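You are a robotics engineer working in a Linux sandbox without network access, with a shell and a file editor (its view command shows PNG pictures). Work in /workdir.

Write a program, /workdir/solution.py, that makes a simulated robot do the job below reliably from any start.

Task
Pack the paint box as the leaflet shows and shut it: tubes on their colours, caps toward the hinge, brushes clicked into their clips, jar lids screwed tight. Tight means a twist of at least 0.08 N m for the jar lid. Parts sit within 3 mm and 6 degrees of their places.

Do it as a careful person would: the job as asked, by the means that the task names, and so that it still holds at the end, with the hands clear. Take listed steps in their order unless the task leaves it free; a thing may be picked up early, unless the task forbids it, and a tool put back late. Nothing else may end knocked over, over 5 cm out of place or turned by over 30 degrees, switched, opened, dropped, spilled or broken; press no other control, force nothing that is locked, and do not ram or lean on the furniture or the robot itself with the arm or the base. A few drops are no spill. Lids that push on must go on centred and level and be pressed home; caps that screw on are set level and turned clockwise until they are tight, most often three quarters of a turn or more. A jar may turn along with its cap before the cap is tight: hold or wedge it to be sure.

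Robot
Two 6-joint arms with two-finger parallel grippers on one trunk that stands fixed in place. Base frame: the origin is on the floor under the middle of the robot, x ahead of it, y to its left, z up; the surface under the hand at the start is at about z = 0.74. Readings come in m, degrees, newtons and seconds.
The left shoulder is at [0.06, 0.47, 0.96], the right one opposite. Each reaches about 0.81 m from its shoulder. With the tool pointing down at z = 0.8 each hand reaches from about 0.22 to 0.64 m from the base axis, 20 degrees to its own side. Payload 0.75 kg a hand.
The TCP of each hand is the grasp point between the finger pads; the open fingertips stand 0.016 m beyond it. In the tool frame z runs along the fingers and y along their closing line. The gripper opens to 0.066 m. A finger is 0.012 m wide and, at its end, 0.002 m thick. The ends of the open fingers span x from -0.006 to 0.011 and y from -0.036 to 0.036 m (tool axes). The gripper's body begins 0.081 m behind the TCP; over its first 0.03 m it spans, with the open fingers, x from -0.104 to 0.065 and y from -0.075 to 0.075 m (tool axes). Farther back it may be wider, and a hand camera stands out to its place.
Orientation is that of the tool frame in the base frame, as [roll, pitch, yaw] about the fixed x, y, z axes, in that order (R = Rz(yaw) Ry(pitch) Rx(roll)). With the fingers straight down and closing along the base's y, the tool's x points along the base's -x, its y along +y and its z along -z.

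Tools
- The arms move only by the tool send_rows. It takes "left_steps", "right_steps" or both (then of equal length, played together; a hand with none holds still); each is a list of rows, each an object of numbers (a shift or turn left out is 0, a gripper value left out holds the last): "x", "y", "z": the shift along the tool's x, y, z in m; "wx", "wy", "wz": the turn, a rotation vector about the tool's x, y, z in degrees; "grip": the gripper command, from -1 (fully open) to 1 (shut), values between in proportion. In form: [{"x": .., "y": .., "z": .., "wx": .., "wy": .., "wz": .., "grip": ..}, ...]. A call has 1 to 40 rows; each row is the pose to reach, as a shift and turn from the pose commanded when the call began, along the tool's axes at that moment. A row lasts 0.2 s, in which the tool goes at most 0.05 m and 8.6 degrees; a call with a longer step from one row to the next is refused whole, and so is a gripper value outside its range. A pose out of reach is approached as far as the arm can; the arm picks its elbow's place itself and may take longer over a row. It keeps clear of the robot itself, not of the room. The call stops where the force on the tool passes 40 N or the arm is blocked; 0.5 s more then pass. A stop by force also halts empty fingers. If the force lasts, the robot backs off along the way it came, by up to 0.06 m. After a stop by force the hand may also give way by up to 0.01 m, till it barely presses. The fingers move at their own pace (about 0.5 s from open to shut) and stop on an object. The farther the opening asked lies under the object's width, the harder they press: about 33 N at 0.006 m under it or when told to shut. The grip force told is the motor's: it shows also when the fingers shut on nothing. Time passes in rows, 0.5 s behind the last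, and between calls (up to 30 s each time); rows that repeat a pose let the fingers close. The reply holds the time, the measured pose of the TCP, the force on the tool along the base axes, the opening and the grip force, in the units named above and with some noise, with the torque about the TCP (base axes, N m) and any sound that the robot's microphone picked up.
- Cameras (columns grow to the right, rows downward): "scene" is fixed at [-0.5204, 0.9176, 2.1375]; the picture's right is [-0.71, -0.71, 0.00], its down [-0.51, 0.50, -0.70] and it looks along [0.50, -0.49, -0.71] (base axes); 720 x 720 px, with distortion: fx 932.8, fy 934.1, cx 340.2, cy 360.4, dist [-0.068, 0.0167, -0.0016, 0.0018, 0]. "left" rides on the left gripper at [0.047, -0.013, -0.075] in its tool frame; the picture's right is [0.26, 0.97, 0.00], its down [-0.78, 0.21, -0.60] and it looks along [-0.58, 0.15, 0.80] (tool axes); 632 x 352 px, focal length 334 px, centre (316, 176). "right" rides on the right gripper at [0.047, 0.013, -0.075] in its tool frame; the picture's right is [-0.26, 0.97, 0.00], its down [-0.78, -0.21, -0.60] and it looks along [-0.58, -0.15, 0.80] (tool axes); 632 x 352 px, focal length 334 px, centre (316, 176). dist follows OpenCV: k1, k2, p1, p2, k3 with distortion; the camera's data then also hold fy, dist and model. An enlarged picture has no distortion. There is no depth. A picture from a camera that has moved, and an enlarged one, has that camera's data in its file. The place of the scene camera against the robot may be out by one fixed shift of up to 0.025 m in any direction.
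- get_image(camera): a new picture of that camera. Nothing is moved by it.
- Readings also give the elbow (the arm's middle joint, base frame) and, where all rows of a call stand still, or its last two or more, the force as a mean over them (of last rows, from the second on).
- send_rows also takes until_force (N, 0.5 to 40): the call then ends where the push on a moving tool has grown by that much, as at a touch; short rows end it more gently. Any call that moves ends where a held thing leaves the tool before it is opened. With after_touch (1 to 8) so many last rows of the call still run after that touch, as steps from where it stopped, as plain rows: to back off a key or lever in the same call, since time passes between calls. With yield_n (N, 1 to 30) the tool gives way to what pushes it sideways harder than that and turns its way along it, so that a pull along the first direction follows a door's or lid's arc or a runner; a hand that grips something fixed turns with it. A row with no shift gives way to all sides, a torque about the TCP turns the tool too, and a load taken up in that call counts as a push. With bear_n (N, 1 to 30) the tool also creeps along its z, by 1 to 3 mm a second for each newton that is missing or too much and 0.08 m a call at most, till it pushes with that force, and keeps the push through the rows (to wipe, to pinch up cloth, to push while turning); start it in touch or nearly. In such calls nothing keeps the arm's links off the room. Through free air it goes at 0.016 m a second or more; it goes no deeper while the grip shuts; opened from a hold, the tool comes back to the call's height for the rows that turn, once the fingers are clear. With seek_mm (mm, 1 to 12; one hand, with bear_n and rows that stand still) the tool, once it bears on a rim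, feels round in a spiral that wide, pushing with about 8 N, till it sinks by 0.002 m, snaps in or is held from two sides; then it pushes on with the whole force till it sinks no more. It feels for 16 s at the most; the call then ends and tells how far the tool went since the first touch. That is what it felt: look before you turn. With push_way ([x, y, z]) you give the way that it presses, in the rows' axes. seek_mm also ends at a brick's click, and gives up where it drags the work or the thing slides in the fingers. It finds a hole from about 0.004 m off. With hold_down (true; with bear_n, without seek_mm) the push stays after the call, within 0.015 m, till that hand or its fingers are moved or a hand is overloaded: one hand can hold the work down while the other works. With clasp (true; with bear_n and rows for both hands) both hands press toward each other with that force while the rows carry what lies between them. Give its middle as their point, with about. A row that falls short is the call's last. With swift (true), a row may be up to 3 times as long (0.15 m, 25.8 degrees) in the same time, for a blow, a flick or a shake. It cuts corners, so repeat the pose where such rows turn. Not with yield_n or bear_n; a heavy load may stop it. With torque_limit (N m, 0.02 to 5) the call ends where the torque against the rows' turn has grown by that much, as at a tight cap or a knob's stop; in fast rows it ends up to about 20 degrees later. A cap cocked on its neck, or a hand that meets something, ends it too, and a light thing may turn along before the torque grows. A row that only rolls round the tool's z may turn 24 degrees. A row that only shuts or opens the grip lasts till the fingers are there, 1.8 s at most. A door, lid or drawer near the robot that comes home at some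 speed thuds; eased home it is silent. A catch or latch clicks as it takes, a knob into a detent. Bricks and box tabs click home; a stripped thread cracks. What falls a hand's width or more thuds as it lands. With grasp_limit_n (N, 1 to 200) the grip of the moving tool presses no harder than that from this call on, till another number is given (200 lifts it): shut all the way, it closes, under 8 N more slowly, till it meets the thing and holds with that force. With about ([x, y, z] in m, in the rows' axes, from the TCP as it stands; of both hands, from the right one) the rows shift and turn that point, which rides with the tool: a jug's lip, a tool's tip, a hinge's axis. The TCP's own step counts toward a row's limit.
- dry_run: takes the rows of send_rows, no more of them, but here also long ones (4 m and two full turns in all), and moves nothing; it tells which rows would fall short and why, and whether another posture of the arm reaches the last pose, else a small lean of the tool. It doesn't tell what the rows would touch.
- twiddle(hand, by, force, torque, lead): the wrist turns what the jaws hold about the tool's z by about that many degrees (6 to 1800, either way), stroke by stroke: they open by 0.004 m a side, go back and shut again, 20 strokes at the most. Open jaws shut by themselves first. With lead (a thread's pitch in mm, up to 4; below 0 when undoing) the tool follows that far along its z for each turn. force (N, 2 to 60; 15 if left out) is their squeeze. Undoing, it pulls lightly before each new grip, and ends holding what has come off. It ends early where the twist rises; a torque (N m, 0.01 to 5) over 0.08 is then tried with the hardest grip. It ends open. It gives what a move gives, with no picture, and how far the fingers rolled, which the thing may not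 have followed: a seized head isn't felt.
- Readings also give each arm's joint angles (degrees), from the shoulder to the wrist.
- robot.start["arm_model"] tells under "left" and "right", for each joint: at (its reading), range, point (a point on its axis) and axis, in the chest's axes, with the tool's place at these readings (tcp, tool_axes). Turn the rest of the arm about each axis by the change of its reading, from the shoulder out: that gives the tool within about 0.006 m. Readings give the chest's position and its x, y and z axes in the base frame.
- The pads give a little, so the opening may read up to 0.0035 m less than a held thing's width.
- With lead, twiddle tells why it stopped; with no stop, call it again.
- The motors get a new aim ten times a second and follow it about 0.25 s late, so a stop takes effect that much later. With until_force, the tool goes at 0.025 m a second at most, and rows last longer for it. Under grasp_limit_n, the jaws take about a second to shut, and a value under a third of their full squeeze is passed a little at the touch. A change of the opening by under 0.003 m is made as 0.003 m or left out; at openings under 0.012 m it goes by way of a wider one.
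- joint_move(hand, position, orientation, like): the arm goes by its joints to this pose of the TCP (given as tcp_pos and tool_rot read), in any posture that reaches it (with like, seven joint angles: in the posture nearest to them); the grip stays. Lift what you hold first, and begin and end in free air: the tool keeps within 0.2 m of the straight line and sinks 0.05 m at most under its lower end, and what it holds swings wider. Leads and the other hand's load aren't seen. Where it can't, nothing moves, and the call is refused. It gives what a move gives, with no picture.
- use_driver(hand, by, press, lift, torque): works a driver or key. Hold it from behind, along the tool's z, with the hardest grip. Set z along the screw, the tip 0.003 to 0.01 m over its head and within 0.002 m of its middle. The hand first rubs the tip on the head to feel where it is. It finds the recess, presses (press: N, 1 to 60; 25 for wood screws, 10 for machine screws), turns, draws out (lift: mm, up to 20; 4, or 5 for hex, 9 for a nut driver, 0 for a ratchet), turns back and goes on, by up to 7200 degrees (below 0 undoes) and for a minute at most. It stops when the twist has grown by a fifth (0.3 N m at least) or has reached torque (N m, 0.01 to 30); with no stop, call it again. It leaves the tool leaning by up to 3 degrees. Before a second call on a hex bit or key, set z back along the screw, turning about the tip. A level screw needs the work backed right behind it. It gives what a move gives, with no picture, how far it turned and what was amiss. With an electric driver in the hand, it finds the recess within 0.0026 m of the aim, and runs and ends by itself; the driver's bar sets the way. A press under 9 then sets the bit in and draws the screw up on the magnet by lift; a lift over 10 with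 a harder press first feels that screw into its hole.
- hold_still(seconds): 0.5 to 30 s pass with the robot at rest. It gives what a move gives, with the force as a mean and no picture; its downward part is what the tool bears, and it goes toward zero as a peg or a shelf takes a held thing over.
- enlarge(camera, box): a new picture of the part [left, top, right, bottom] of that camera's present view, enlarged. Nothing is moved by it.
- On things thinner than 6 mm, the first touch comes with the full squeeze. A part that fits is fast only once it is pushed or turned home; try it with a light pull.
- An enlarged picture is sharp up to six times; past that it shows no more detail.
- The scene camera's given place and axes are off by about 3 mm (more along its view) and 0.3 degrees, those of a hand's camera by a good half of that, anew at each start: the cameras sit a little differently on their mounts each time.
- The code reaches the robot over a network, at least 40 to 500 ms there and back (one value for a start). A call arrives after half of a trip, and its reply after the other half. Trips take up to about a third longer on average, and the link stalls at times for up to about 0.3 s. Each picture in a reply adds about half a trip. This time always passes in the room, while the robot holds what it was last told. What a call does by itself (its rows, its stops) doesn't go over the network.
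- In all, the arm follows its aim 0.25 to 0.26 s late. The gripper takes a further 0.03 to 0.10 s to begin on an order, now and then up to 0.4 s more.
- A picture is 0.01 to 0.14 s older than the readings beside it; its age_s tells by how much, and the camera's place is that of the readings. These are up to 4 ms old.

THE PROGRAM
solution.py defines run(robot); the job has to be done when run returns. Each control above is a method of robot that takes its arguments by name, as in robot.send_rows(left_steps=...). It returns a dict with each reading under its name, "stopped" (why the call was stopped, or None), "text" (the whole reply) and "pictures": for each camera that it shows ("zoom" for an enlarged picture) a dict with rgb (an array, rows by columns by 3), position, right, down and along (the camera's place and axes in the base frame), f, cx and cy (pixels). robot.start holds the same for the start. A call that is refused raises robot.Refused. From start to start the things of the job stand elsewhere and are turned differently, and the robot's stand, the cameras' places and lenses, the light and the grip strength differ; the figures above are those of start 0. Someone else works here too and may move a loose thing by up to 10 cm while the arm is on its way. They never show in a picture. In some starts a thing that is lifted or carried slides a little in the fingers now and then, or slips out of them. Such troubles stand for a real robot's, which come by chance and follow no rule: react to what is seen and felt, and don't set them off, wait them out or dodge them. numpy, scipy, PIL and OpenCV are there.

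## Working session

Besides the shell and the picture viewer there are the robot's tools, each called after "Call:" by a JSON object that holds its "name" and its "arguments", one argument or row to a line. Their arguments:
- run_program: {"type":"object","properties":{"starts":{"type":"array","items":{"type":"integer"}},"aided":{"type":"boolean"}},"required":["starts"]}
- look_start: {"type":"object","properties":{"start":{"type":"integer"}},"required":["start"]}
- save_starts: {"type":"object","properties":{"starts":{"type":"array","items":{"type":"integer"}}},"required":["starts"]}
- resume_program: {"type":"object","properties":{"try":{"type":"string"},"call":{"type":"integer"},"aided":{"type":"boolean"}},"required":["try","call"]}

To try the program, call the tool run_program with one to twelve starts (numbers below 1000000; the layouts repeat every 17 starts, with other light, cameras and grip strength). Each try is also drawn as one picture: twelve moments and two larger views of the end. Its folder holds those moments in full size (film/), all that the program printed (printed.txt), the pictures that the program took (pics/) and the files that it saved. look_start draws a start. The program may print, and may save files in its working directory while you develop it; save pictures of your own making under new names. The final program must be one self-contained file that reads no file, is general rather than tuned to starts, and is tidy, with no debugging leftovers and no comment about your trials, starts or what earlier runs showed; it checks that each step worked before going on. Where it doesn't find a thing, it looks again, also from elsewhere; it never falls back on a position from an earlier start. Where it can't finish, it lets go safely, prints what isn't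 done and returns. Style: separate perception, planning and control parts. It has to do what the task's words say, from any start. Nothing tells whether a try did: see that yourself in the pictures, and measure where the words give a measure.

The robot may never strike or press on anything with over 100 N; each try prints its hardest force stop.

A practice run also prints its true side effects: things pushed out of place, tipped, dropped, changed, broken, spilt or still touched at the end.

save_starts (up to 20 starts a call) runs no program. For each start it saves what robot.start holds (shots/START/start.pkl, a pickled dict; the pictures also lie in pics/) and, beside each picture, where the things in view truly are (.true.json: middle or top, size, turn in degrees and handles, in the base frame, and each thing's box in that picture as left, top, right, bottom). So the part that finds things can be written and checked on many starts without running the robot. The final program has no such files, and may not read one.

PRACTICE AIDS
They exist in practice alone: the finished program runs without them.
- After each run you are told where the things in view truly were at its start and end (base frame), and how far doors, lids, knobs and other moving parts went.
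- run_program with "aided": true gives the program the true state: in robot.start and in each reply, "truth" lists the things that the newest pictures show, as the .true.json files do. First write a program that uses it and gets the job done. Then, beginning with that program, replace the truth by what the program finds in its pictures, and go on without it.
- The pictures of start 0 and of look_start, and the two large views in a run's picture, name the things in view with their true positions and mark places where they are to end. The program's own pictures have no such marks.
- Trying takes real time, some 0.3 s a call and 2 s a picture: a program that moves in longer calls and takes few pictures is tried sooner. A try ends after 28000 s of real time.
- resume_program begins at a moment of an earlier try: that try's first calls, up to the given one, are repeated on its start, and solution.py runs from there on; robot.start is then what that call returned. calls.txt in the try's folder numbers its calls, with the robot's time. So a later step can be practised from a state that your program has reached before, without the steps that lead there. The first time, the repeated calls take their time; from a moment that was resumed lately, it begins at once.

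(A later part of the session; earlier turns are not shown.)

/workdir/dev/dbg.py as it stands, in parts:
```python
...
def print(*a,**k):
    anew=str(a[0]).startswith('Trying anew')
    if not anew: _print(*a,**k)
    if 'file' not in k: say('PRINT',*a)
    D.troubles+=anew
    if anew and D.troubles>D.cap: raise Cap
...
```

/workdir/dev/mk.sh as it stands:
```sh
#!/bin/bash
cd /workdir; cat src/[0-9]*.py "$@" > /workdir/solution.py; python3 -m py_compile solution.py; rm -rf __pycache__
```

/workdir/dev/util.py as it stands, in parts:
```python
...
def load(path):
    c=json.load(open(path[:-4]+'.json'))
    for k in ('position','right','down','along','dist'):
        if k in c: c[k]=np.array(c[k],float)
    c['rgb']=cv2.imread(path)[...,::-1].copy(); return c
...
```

View /workdir/tmp/i1.png

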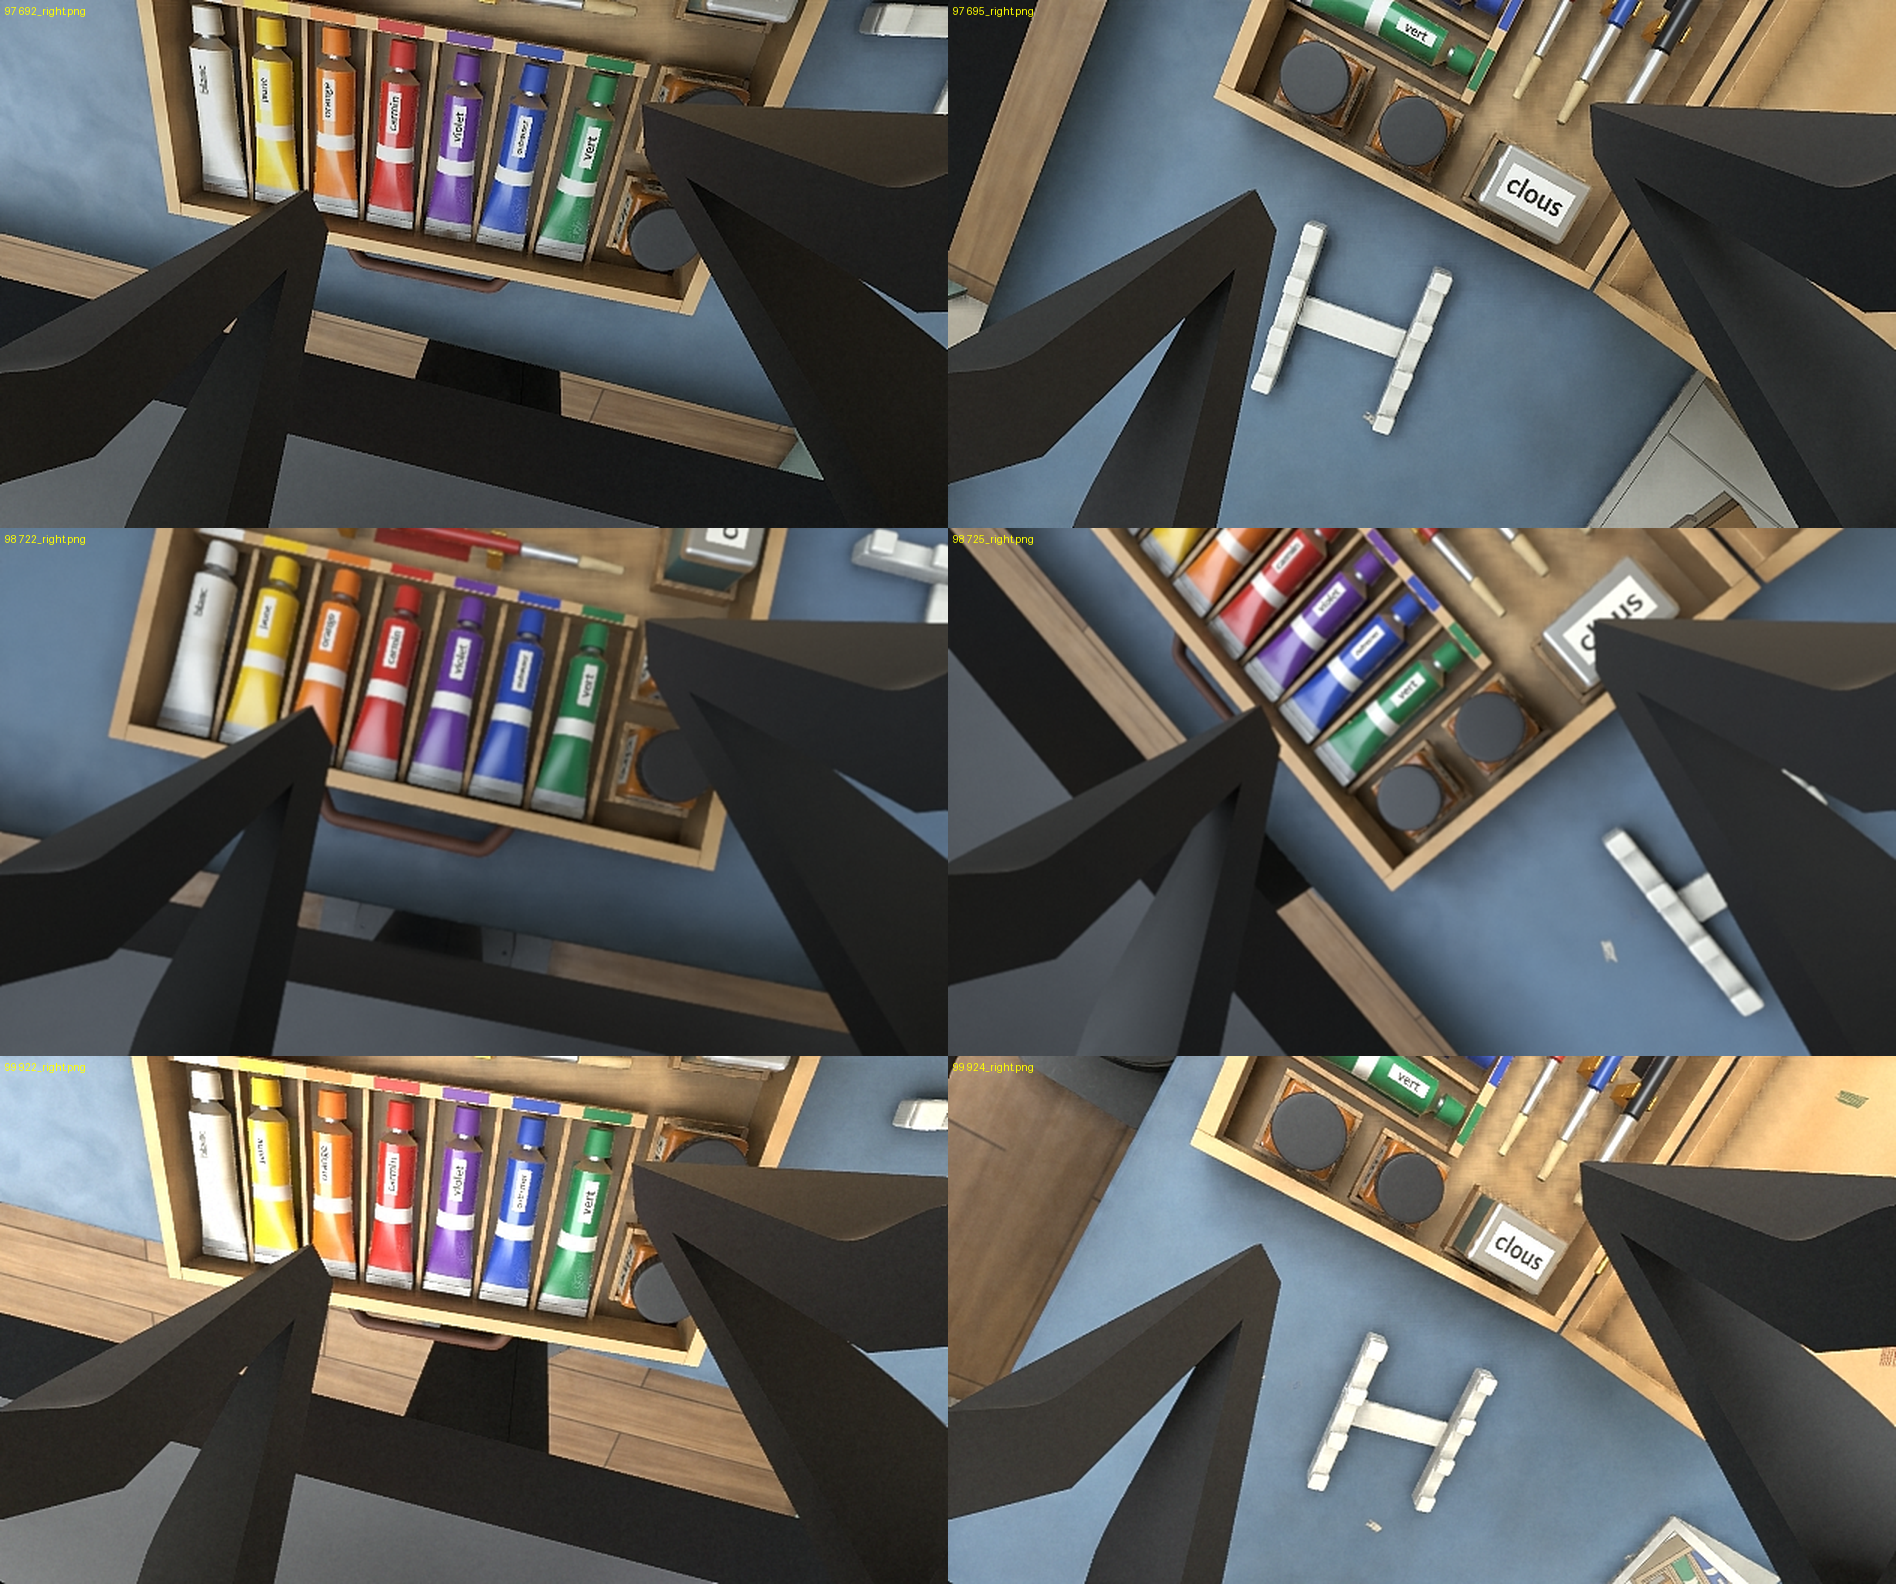

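View /workdir/tmp/i2.png

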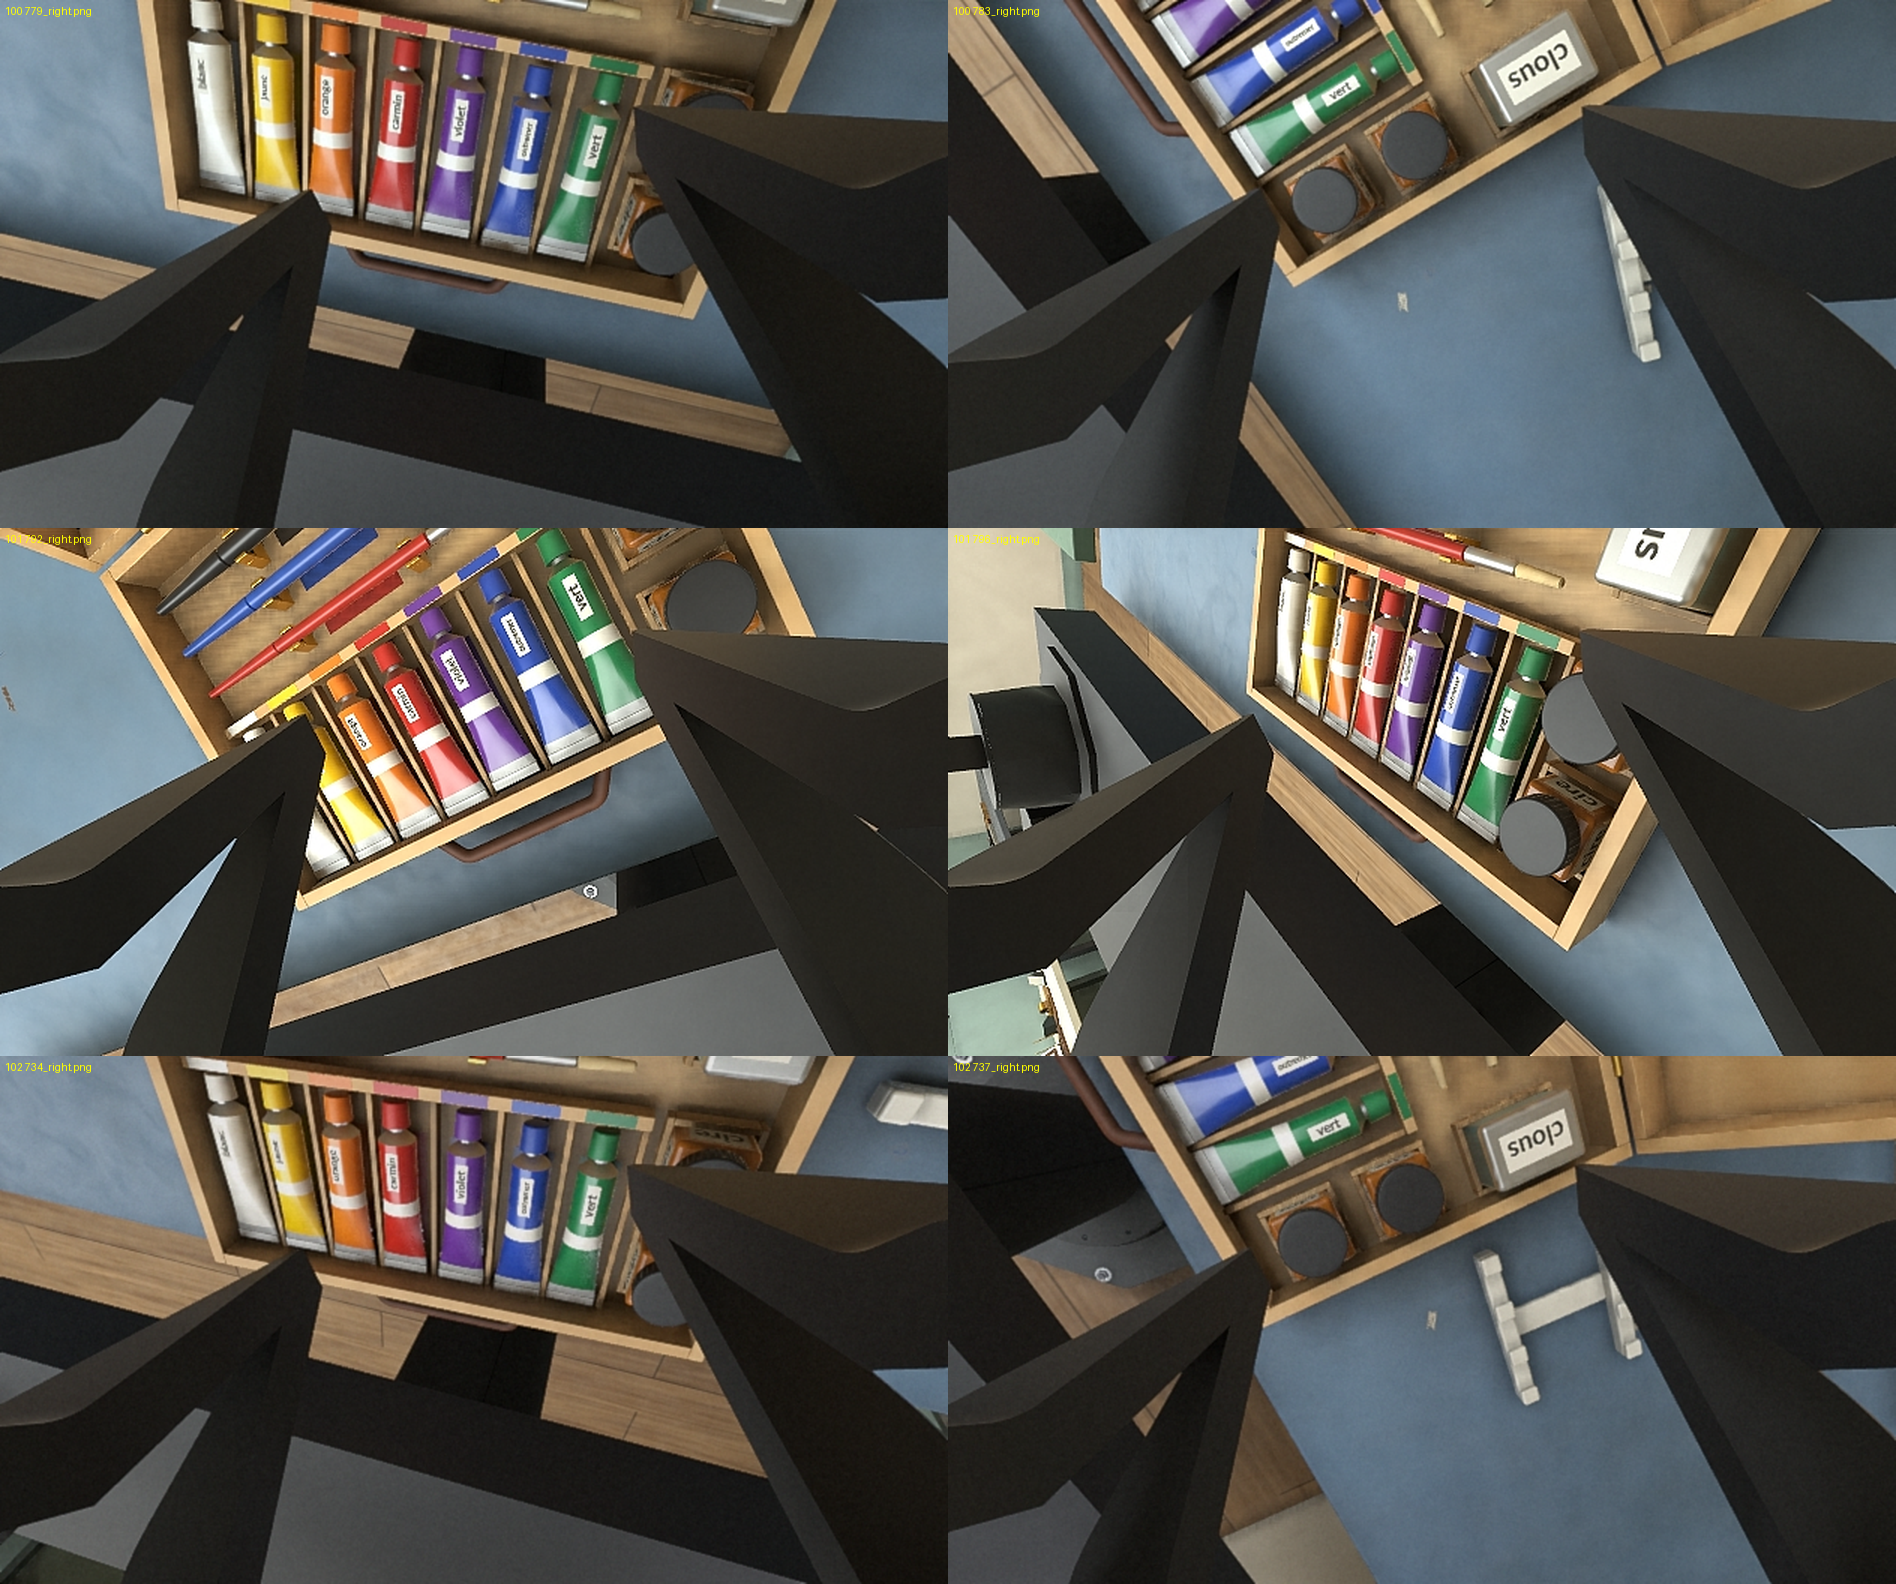

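View /workdir/tmp/i3.png

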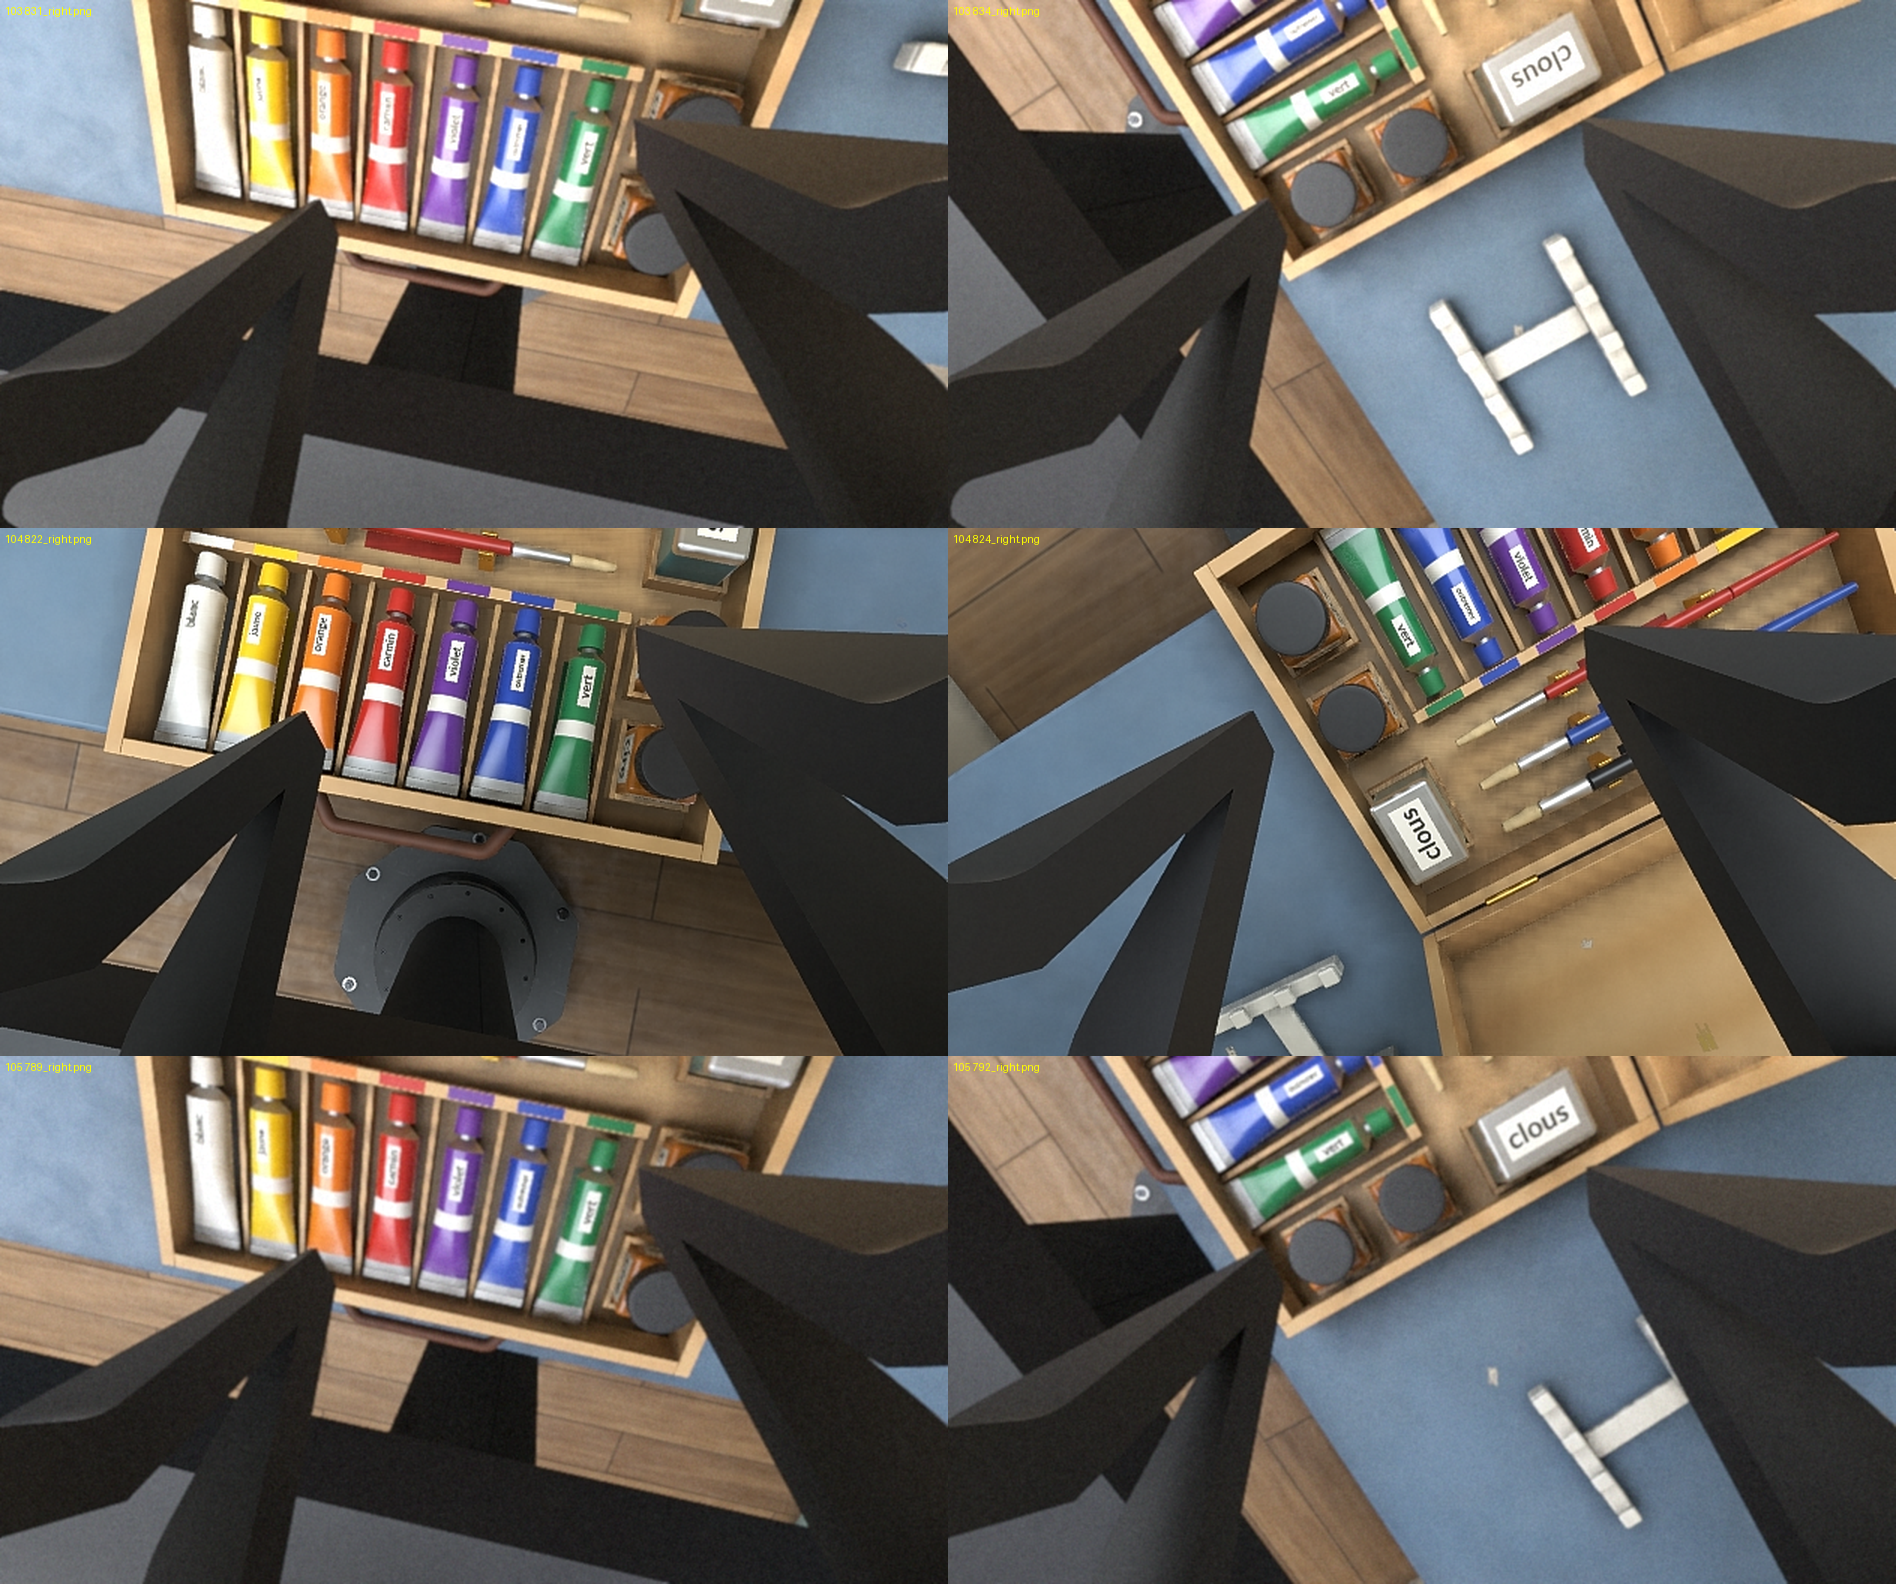

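View /workdir/tmp/i4.png

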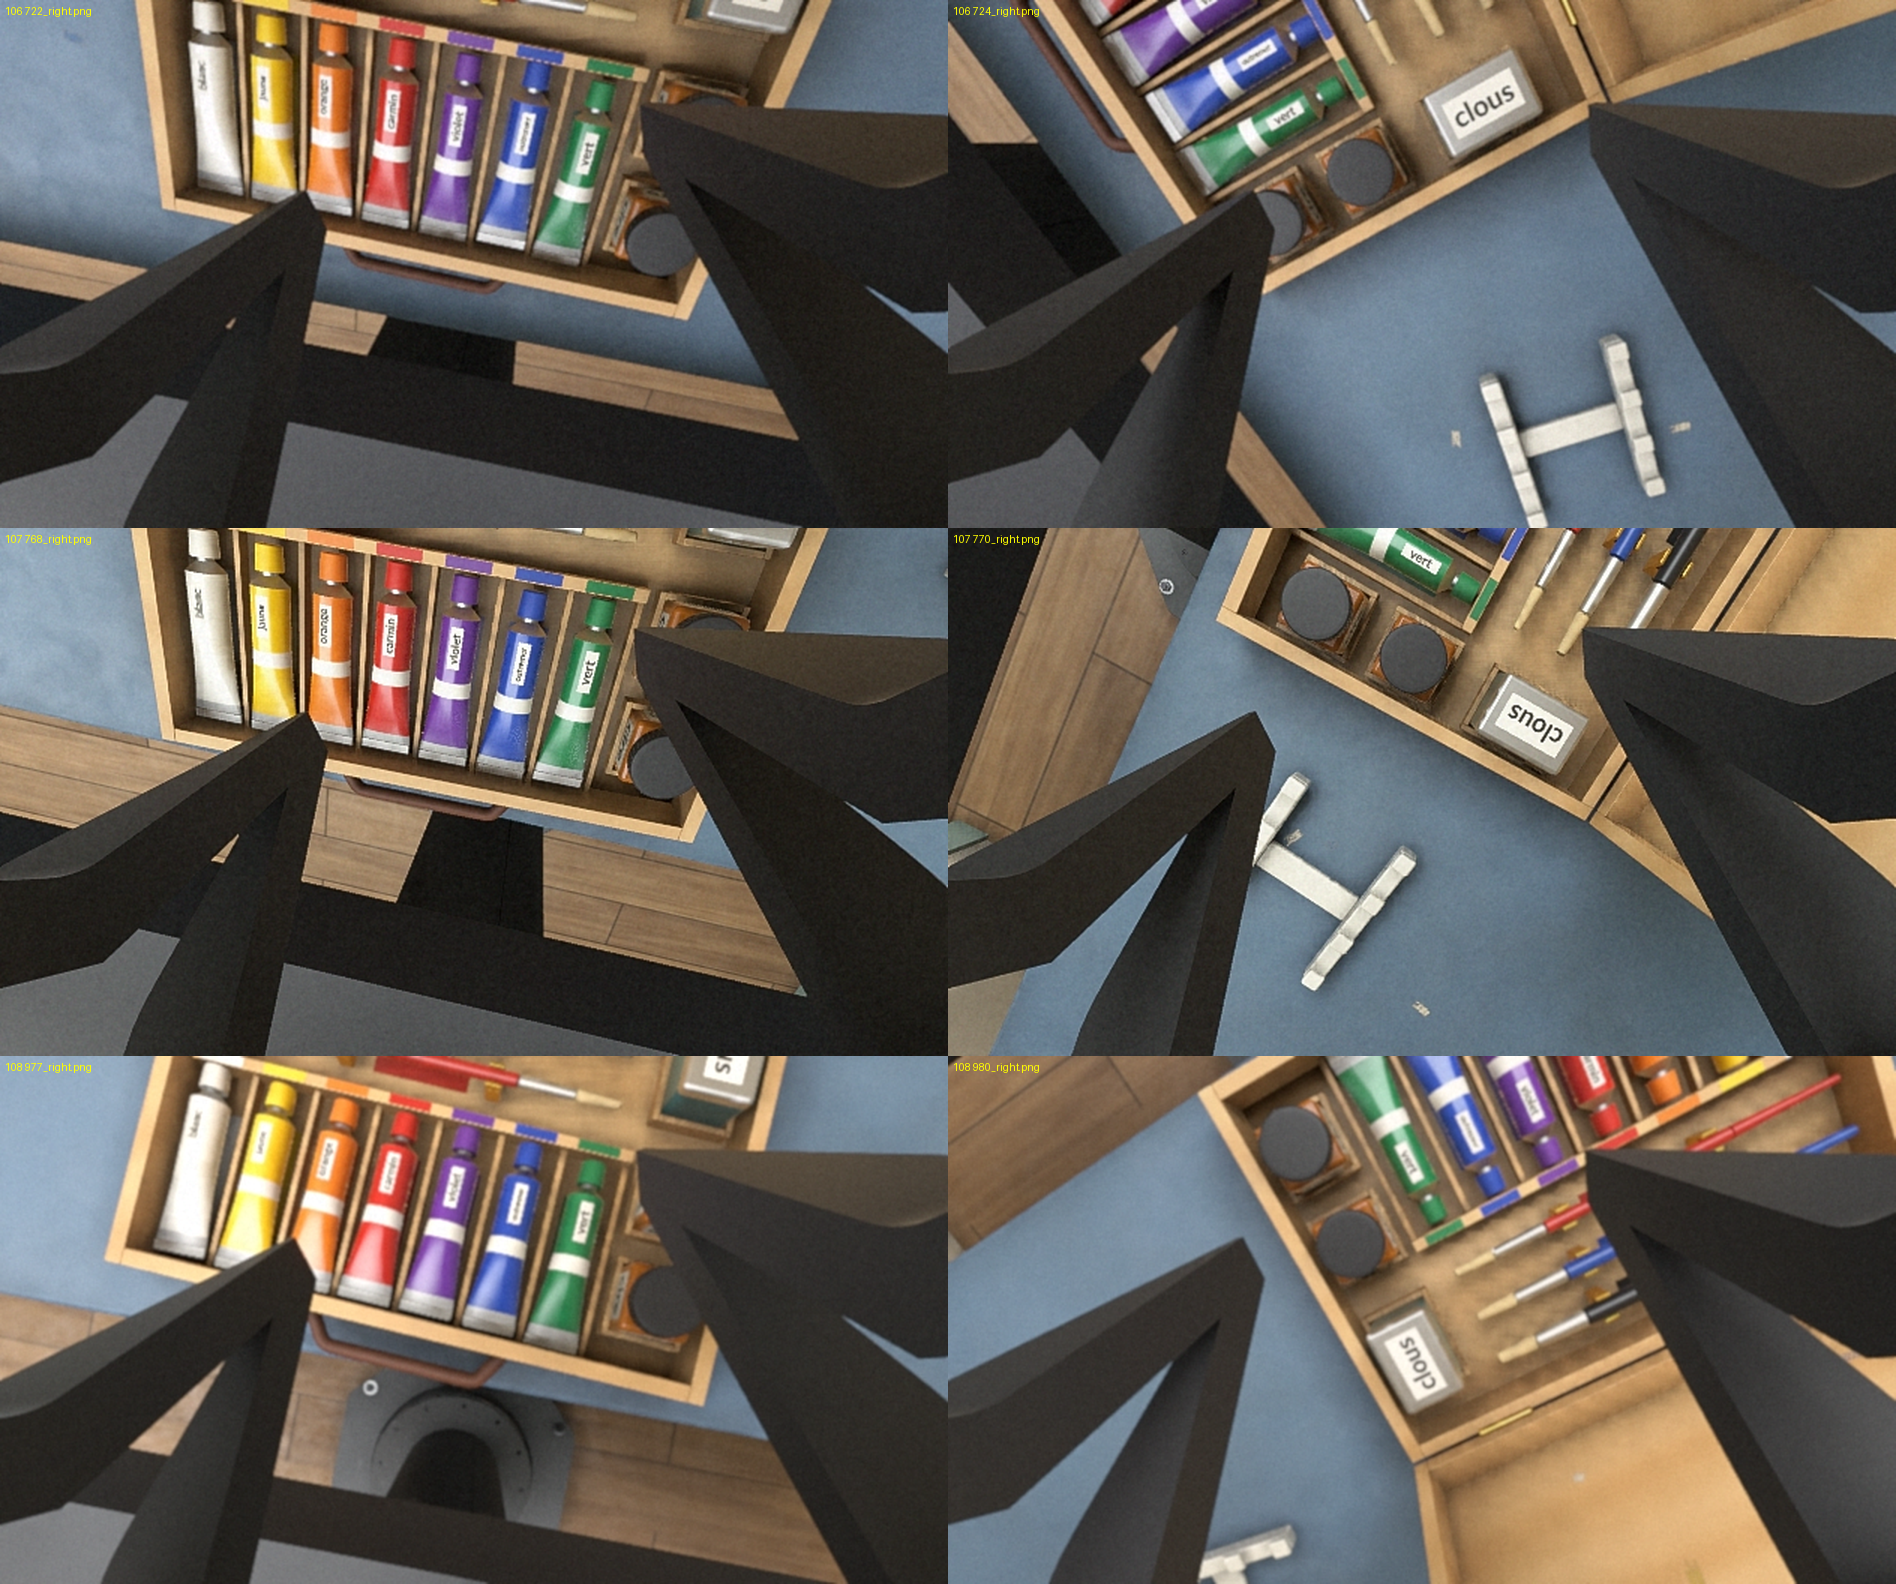

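```bash
cd /workdir; cat dev/res.py; echo ------; cat dev/dbg.py | head -120; echo -----; ls shots | head -3; python3 - <<'EOF'
import glob,json
p=sorted(glob.glob('/workdir/shots/*/pics/*scene.true.json'))[0]
d=json.load(open(p)); print(json.dumps(d)[:2500])
EOF
```

```text
# res.py run call extra.py : builds solution.py that resumes from a mark
import sys,pickle,zlib,base64,glob,subprocess
m=pickle.load(open(glob.glob(f'/workdir/runs/{sys.argv[1]}*')[0]+'/marks.pkl','rb'))[int(sys.argv[2])]
open('/workdir/tmp/state.py','w').write(f"D.resume={base64.b64encode(zlib.compress(pickle.dumps(m)))!r}\n")
subprocess.run(['/workdir/dev/mk.sh','dev/dbg.py','tmp/state.py']+sys.argv[3:])
------

import pickle,time,base64,zlib,traceback,sys
np.set_printoptions(precision=1,suppress=True,linewidth=190)
class D: n=0; truth=[]; pic=0; t0=time.time(); snaps=[]; verbose=1; log=open('log.txt','w'); marks={}; resume=None; depth=0
def say(*a): print(f'[{D.n}]',*a,file=D.log,flush=True)
_print=print
class Cap(BaseException): pass
D.troubles=0; D.cap=7; D.tmax=1900
def print(*a,**k):
    anew=str(a[0]).startswith('Trying anew')
    if not anew: _print(*a,**k)
    if 'file' not in k: say('PRINT',*a)
    D.troubles+=anew
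    if anew and D.troubles>D.cap: raise Cap
def wstate(W):
    w=W.world
    return dict(cal=(w.calibration.state.copy(),w.calibration.spread.astype('f8'),dict(w.calibration.mount)),things=[(t.pose,t.doubt,t.in_box,t.packed,t.seat,t.last,t.tight,t.strokes,t.tries) for t in [w.box,w.rest]+w.parts],cover=w.cover,clear=np.packbits(w.clear),edge=w.edge,shift=W.eyes.scene_shift,held={a.side:(None if a.load is None else w.parts.index(a.load),a.held,a.width) for a in W.arms.values()})
def mark(name):
    W=D.w; s=wstate(W); s.update(sight=W.world.sightings.copy(),unseen=W.world.unseen.astype('f2'),arms={a.side:(a.aim,copy.deepcopy(vars(a.lag))) for a in W.arms.values()},readings={a:b for a,b in W.link.readings.items() if a not in('pictures','truth','arm_model')},scene={k:v for k,v in W.link.start['pictures']['scene'].items() if k!='rgb'},masks={k:(np.packbits(v.free),v.focal,v.centre) for k,v in W.eyes.masks.items()},n=D.n)
    if W.link.readings['time']-D.tstart>D.tmax: raise Cap
    s['eyes']=(W.eyes.sighting,W.eyes.hands_saw_box); D.marks[D.n]=s; say('=====',name,'t=%.0f real=%.0f'%(W.link.readings['time'],time.time()-D.t0))
def restore(W):
    s=pickle.loads(zlib.decompress(base64.b64decode(D.resume))); w=W.world; c=w.calibration; c.state,c.spread,c.mount=s['cal']; D.n=s['n']
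    for t,x in zip([w.box,w.rest]+w.parts,s['things']): t.pose,t.doubt,t.in_box,t.packed,_,t.last,t.tight,t.strokes,t.tries=(x+(False,False,0))[:9]
    w.cover=s['cover']; w.edge=s['edge']; w.sightings=s['sight']; w.unseen=s['unseen'].astype(float); w.mark_clear(np.unpackbits(s['clear'])[:w.clear.size].reshape(w.clear.shape)>0); W.eyes.scene_shift=s['shift']; W.eyes.sighting,W.eyes.hands_saw_box=s.get('eyes',(None,True))
    W.link.readings=s['readings']; W.link.start={'pictures':{'scene':dict(s['scene'],rgb=np.zeros((720,720,3),'u1'))}}
    for k,a in W.arms.items():
        a.aim=s['arms'][k][0]; vars(a.lag).update(s['arms'][k][1]); i,a.held,a.width=s['held'][k]; a.load=None if i is None else w.parts[i]
        fr,f,ce=s['masks'][k]; v=View(dict(rgb=np.zeros((352,632,3)),f=f,cx=ce[0]+.5,cy=ce[1]+.5),c.mount[k]); v.free=np.unpackbits(fr).reshape(352,632); W.eyes.masks[k]=v
_call=Link.call
def _dcall(s,name,**k):
    D.n+=1; r=_call(s,name,**k)
    if r.get('pictures'):
        D.pic+=1; D.truth=r.get('truth') or []
        if hasattr(D,'w'):
            p=list(r['pictures'].values())[0]
            D.snaps.append(dict(wstate(D.w),n=D.n,cam=k['camera'],pos=list(p['position']),readings={a:b for a,b in s.readings.items() if a not in('pictures','truth','arm_model')},truth=D.truth))
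    else:
        notes=[l[:200] for l in r['text'].split('\n') if not l.startswith(('left_','right_','chest','time',"left j","right j","stops so","hardest press"))]
        if notes and (name!='dry_run' or 'short' in r['text']): say("   !",name,notes)
    return r
Link.call=_dcall
def tentry(thing,frame):
    nm={'tube':thing.colour+' paint tube','brush':thing.colour+' paint brush','jar':'wax jar','tin':'tack tin','lid':'jar lid','box':'paint box','rest':'-'}[thing.kind]
    ts=[t for t in D.truth if t['name']==nm]
    return min(ts,key=lambda t:norm(np.array(t['centre'])*1e3-frame[:3,3])) if ts else None
def tru(thing,frame):
    t=tentry(thing,frame)
    if t is None: return None
    T=level_pose(*np.array(t['centre'])*1e3,t['yaw'])
    return T@pose((0,10.7,-18)) if thing.kind=='box' else T
def err(thing,frame):
    T=None if frame is None else tru(thing,frame)
    return '' if T is None else np.r_[frame[:3,3]-T[:3,3],wrap(yaw_of(frame)-yaw_of(T),thing.period)]
def off_seat(thing,box,frame):
    o=inverse(box@thing.seat)@frame; return np.r_[o[:3,3],wrap(yaw_of(o),thing.period)]
def true_off(thing):
    w=D.w.world; B,T=tru(w.box,w.box.pose),tru(thing,thing.pose)
    return '' if B is None or T is None else f"{off_seat(thing,B,T)} tilt {tentry(thing,thing.pose).get('tilt')}"
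def wrap_(cls,name,after=None,before=None):
    f=getattr(cls,name)
    def g(s,*a,**k):
        if before: before(s,*a,**k)
        r=f(s,*a,**k)
        if after: after(r,s,*a,**k)
        return r
    setattr(cls,name,g)
_fe=fit_edges
def fit_edges(view,shape,guess,*a,**k):
    f=_fe(view,shape,guess,*a,**k); D.fit=f
    if shape in(BOX,OPEN_BOX,SHUT_BOX): say(f'     boxfit {view.side} {f.support:.2f} {f.count}',six_of(inverse(guess)@f.pose),'err',err(D.w.world.box,f.pose))
    return f
def _conf(r,s,view,thing,guess,*a,**k):
    r=r[1] if r[0]>=FAIR else None
    f=Fit(guess,D.fit.support,D.fit.count) if r is None else _fe(view,thing.shape,r,spread_of([.01]*6),s.world.bodies(thing)); sc,sh=colour_scores(view,thing,f.pose,np.zeros((1,3)),s.world.bodies(thing))
    if D.verbose>1 or norm(view.eye-guess[:3,3])<230: say(f'     {"ok " if r is not None else "NO "}{thing} sup {f.support:.2f} n {f.count} col {sc[0]:.2f} sh {sh[0]:.2f}',f.pose[:3,3],'err',err(thing,f.pose),*((round(roll_of(f.pose)),label_roll(view,f.pose)) if thing.kind=='tube' else ()))
def _lg(r,s,arm):
    if r.kind=='tube' and D.truth: s.link.picture(arm.side); say('  released',true_off(r))
wrap_(Handler,'let_go',_lg)
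wrap_(Eyes,'confirm',_conf)
wrap_(Eyes,'see_held',lambda r,s,view,thing,held:say(f'     held {D.fit.support:.2f} {D.fit.count}',None if r is None else six_of(r@inverse(held)),'est',off_seat(thing,view.box if view.box is not None else s.world.box.pose,view.tool@(held if r is None else r)),'true',true_off(thing)))
wrap_(Arm,'settle',lambda r,s,tool,**k:say('     settled',apply(s.tool,PAD)-apply(tool,PAD),'%.1f'%gap(s.tool,tool)[1]))
wrap_(Arm,'grip',lambda r,s,o,f=None:say('     grip %.1f -> %.1f'%(o,s.opening)))
wrap_(Handler,'take',before=lambda s,way:say('  take',way.thing,way.side,way.thing.pose[:3,3],'tilt %.0f'%angle_between(way.grasp.tool[:3,2],-Z),joints_at(way.side,way.thing.pose@way.grasp.tool).round()))
wrap_(Handler,'drag',before=lambda s,way:say('  drag',way.side,apply(way.grasp.tool,PAD),len(way.goal),way.goal[-1][:2,3],round(yaw_of(way.goal[-1]))),after=lambda r,s,way:say('  dragged',s.world.box.pose[:2,3],round(yaw_of(s.world.box.pose))))
wrap_(Handler,'recover',before=lambda s:say('  recover',traceback.format_exc(limit=-4).replace('\n',' ')[-400:]))
wrap_(Packer,'lower',lambda r,s,arm,tool:say('  lowered',r,apply(arm.tool,PAD)-apply(tool,PAD)))
wrap_(Packer,'pack',before=lambda s,t,c:mark(f'pack {t} {c}'),after=lambda r,s,t,c:say('  packed',t,r,'' if t.in_box is None else (off_seat(t,np.eye(4),t.in_box),round(roll_of(t.in_box))),'true',true_off(t)))
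wrap_(Packer,'press_on',lambda r,s,arm,tool,**k:say('  lowered',r,np.array(k['heights']),apply(arm.tool,PAD)-apply(tool,PAD)))
wrap_(Packer,'click_in',lambda r,s,b,c:say('  click_in',c()))
wrap_(Arm,'press',lambda r,s,*a:say('  pressed',apply(inverse(D.w.world.box.pose)@s.tool,PAD)))
wrap_(Packer,'poise',lambda r,s,*a:say('  poised',r[0].side,a[0],'tilt %.0f'%angle_between(r[1][:3,2],-Z),r[0].joints.round()))
wrap_(Packer,'flatten',before=lambda s,t:say('  righting',t),after=lambda r,s,t:say('  righted',true_off(t)))
wrap_(Eyes,'seek_in_box',lambda r,s,v,t,l:say('  seek_in_box',t,r,err(t,t.pose)))
wrap_(Eyes,'find_box',lambda r,s,*a:r and say('  box moved',s.world.box.pose[:2,3]))
wrap_(Handler,'set_aside',before=lambda s,t,*a:say('  aside',t))
wrap_(Packer,'screw',before=lambda s,t,c:mark(f'screw {c}'),after=lambda r,s,t,c:say('  screwed',r,true_off(t)))
wrap_(Packer,'inspect',before=lambda s,c:mark('inspect'),after=lambda r,s,c:say('  inspected',*[f"\n      {t} {t.packed} {'' if t.in_box is None else off_seat(t,np.eye(4),t.in_box)} true {true_off(t) if t.pose is not None else ''}" for t in s.world.parts]))
wrap_(Packer,'shut',before=lambda s,c:mark(f'shut {c}'),after=lambda r,s,c:say('  shut',r))
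wrap_(Packer,'ease_down',before=lambda s,*a:say('  ease',a))
wrap_(Eyes,'see_cover',lambda r,s,v:say('  cover',r,s.world.cover))
wrap_(Eyes,'is_down',lambda r,s,v,l:say('  is_down',r,'%.2f'%D.fit.support,apply(inverse(v.box),D.fit.pose[:3,3]),true_off(l)))
wrap_(Arm,'spin',lambda r,s,a,**k:say('     spin %.0f'%a,r,'at %.0f'%s.joints[5],apply(s.tool,PAD*Z),'open %.1f'%s.opening,s.link.readings[s.side+'_wrist_torque']))
wrap_(Arm,'twist',lambda r,s,*a:say('  twist',r,'spin %.0f'%s.joints[5],'tips',apply(s.tool,PAD)))
wrap_(Worker,'get_ready',lambda r,s:mark('ready'))
wrap_(Worker,'survey',lambda r,s,*a:say('  surveyed edge',s.world.edge,'box',s.world.box.pose[:2,3],*[f'{t}:{t.doubt:.0f}' for t in s.world.parts],s.world.rest.pose is not None))
_wi=Worker.__init__
def _dwi(s,robot):
    if D.resume and 'left_tcp_pos' not in robot.start: robot.start.update(pickle.loads(zlib.decompress(base64.b64decode(D.resume)))['readings'])
    if D.resume: robot.start['pictures']={'scene':dict(pickle.loads(zlib.decompress(base64.b64decode(D.resume)))['scene'],rgb=np.zeros((720,720,3),'u1'))}
    _wi(s,robot); D.w=s; D.tstart=robot.start['time']
    if D.resume: restore(s)
Worker.__init__=_dwi
def dsave():
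    pickle.dump(D.snaps,open('snaps.pkl','wb')); pickle.dump(D.marks,open('marks.pkl','wb')); print('calls',D.n,'pics',D.pic,'real %.0f cpu %.0f'%(time.time()-D.t0,time.process_time()),'sim',D.w.link.readings['time'])
_rec=Handler.recover
def _drec(s):
    try: return _rec(s)
    except Exception as e: say('PRINT recover failed',repr(e),traceback.format_exc(limit=-3).replace('\n',' ')[-300:]); raise
Handler.recover=_drec
-----
0
1
10
{"time_s": 0.0, "things": [{"name": "paint box", "centre": [0.456, 0.005, 0.758], "size": [0.296, 0.243, 0.036], "yaw": -85.0, "tilt": 0, "foot_top_z": [0.74, 0.776], "box": [226, 307, 402, 437]}, {"name": "white paint tube", "centre": [0.344, 0.23, 0.749], "size": [0.027, 0.098, 0.019], "yaw": -82.0, "tilt": 0, "foot_top_z": [0.74, 0.759], "box": [254, 445, 300, 476]}, {"name": "yellow paint tube", "centre": [0.417, 0.464, 0.749], "size": [0.027, 0.098, 0.019], "yaw": -140.0, "tilt": 0, "foot_top_z": [0.74, 0.759], "box": [139, 485, 162, 533]}, {"name": "orange paint tube", "centre": [0.328, 0.295, 0.749], "size": [0.027, 0.098, 0.019], "yaw": -104.0, "tilt": 0, "foot_top_z": [0.74, 0.759], "box": [240, 464, 260, 505]}, {"name": "red paint tube", "centre": [0.486, 0.217, 0.749], "size": [0.027, 0.098, 0.019], "yaw": 64.0, "tilt": 0, "foot_top_z": [0.74, 0.759], "box": [219, 397, 241, 436]}, {"name": "purple paint tube", "centre": [0.286, 0.435, 0.749], "size": [0.027, 0.098, 0.019], "yaw": -111.0, "tilt": 0, "foot_top_z": [0.74, 0.759], "box": [199, 520, 228, 569]}, {"name": "blue paint tube", "centre": [0.657, 0.185, 0.749], "size": [0.027, 0.098, 0.019], "yaw": -137.0, "tilt": 0, "foot_top_z": [0.74, 0.759], "box": [180, 345, 197, 381]}, {"name": "green paint tube", "centre": [0.656, 0.316, 0.749], "size": [0.027, 0.098, 0.019], "yaw": 27.0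, "tilt": 0, "foot_top_z": [0.74, 0.759], "box": [126, 379, 157, 416]}, {"name": "wax jar", "centre": [0.578, -0.452, 0.758], "size": [0.034, 0.034, 0.036], "yaw": 82.0, "tilt": 0, "foot_top_z": [0.74, 0.776], "box": [419, 233, 433, 251]}, {"name": "wax jar", "centre": [0.283, -0.132, 0.758], "size": [0.034, 0.034, 0.036], "yaw": 108.0, "tilt": 0, "foot_top_z": [0.74, 0.776], "box": [417, 364, 439, 387]}, {"name": "tack tin", "centre": [0.275, -0.285, 0.759], "size": [0.034, 0.05, 0.038], "yaw": -4.0, "tilt": 0, "foot_top_z": [0.74, 0.778], "box": [464, 324, 493, 353]}, {"name": "red paint brush", "centre": [0.435, -0.259, 0.756], "size": [0.21, 0.007, 0.007], "yaw": 0.0, "tilt": 0, "foot_top_z": [0.752, 0.759], "box": [378, 286, 451, 334]}, {"name": "blue paint brush", "centre": [0.435, -0.192, 0.756], "size": [0.21, 0.009, 0.009], "yaw": 0.0, "tilt": 0, "foot_top_z": [0.752, 0.761], "box": [357, 300, 430, 350]}, {"name": "black paint brush", "centre": [0.435, -0.225, 0.757], "size": [0.21, 0.011, 0.011], "yaw": 0.0, "tilt": 0, "foot_top_z": [0.752, 0.763], "box": [367, 293, 440, 341]}, {"name": "jar lid", "centre": 
```

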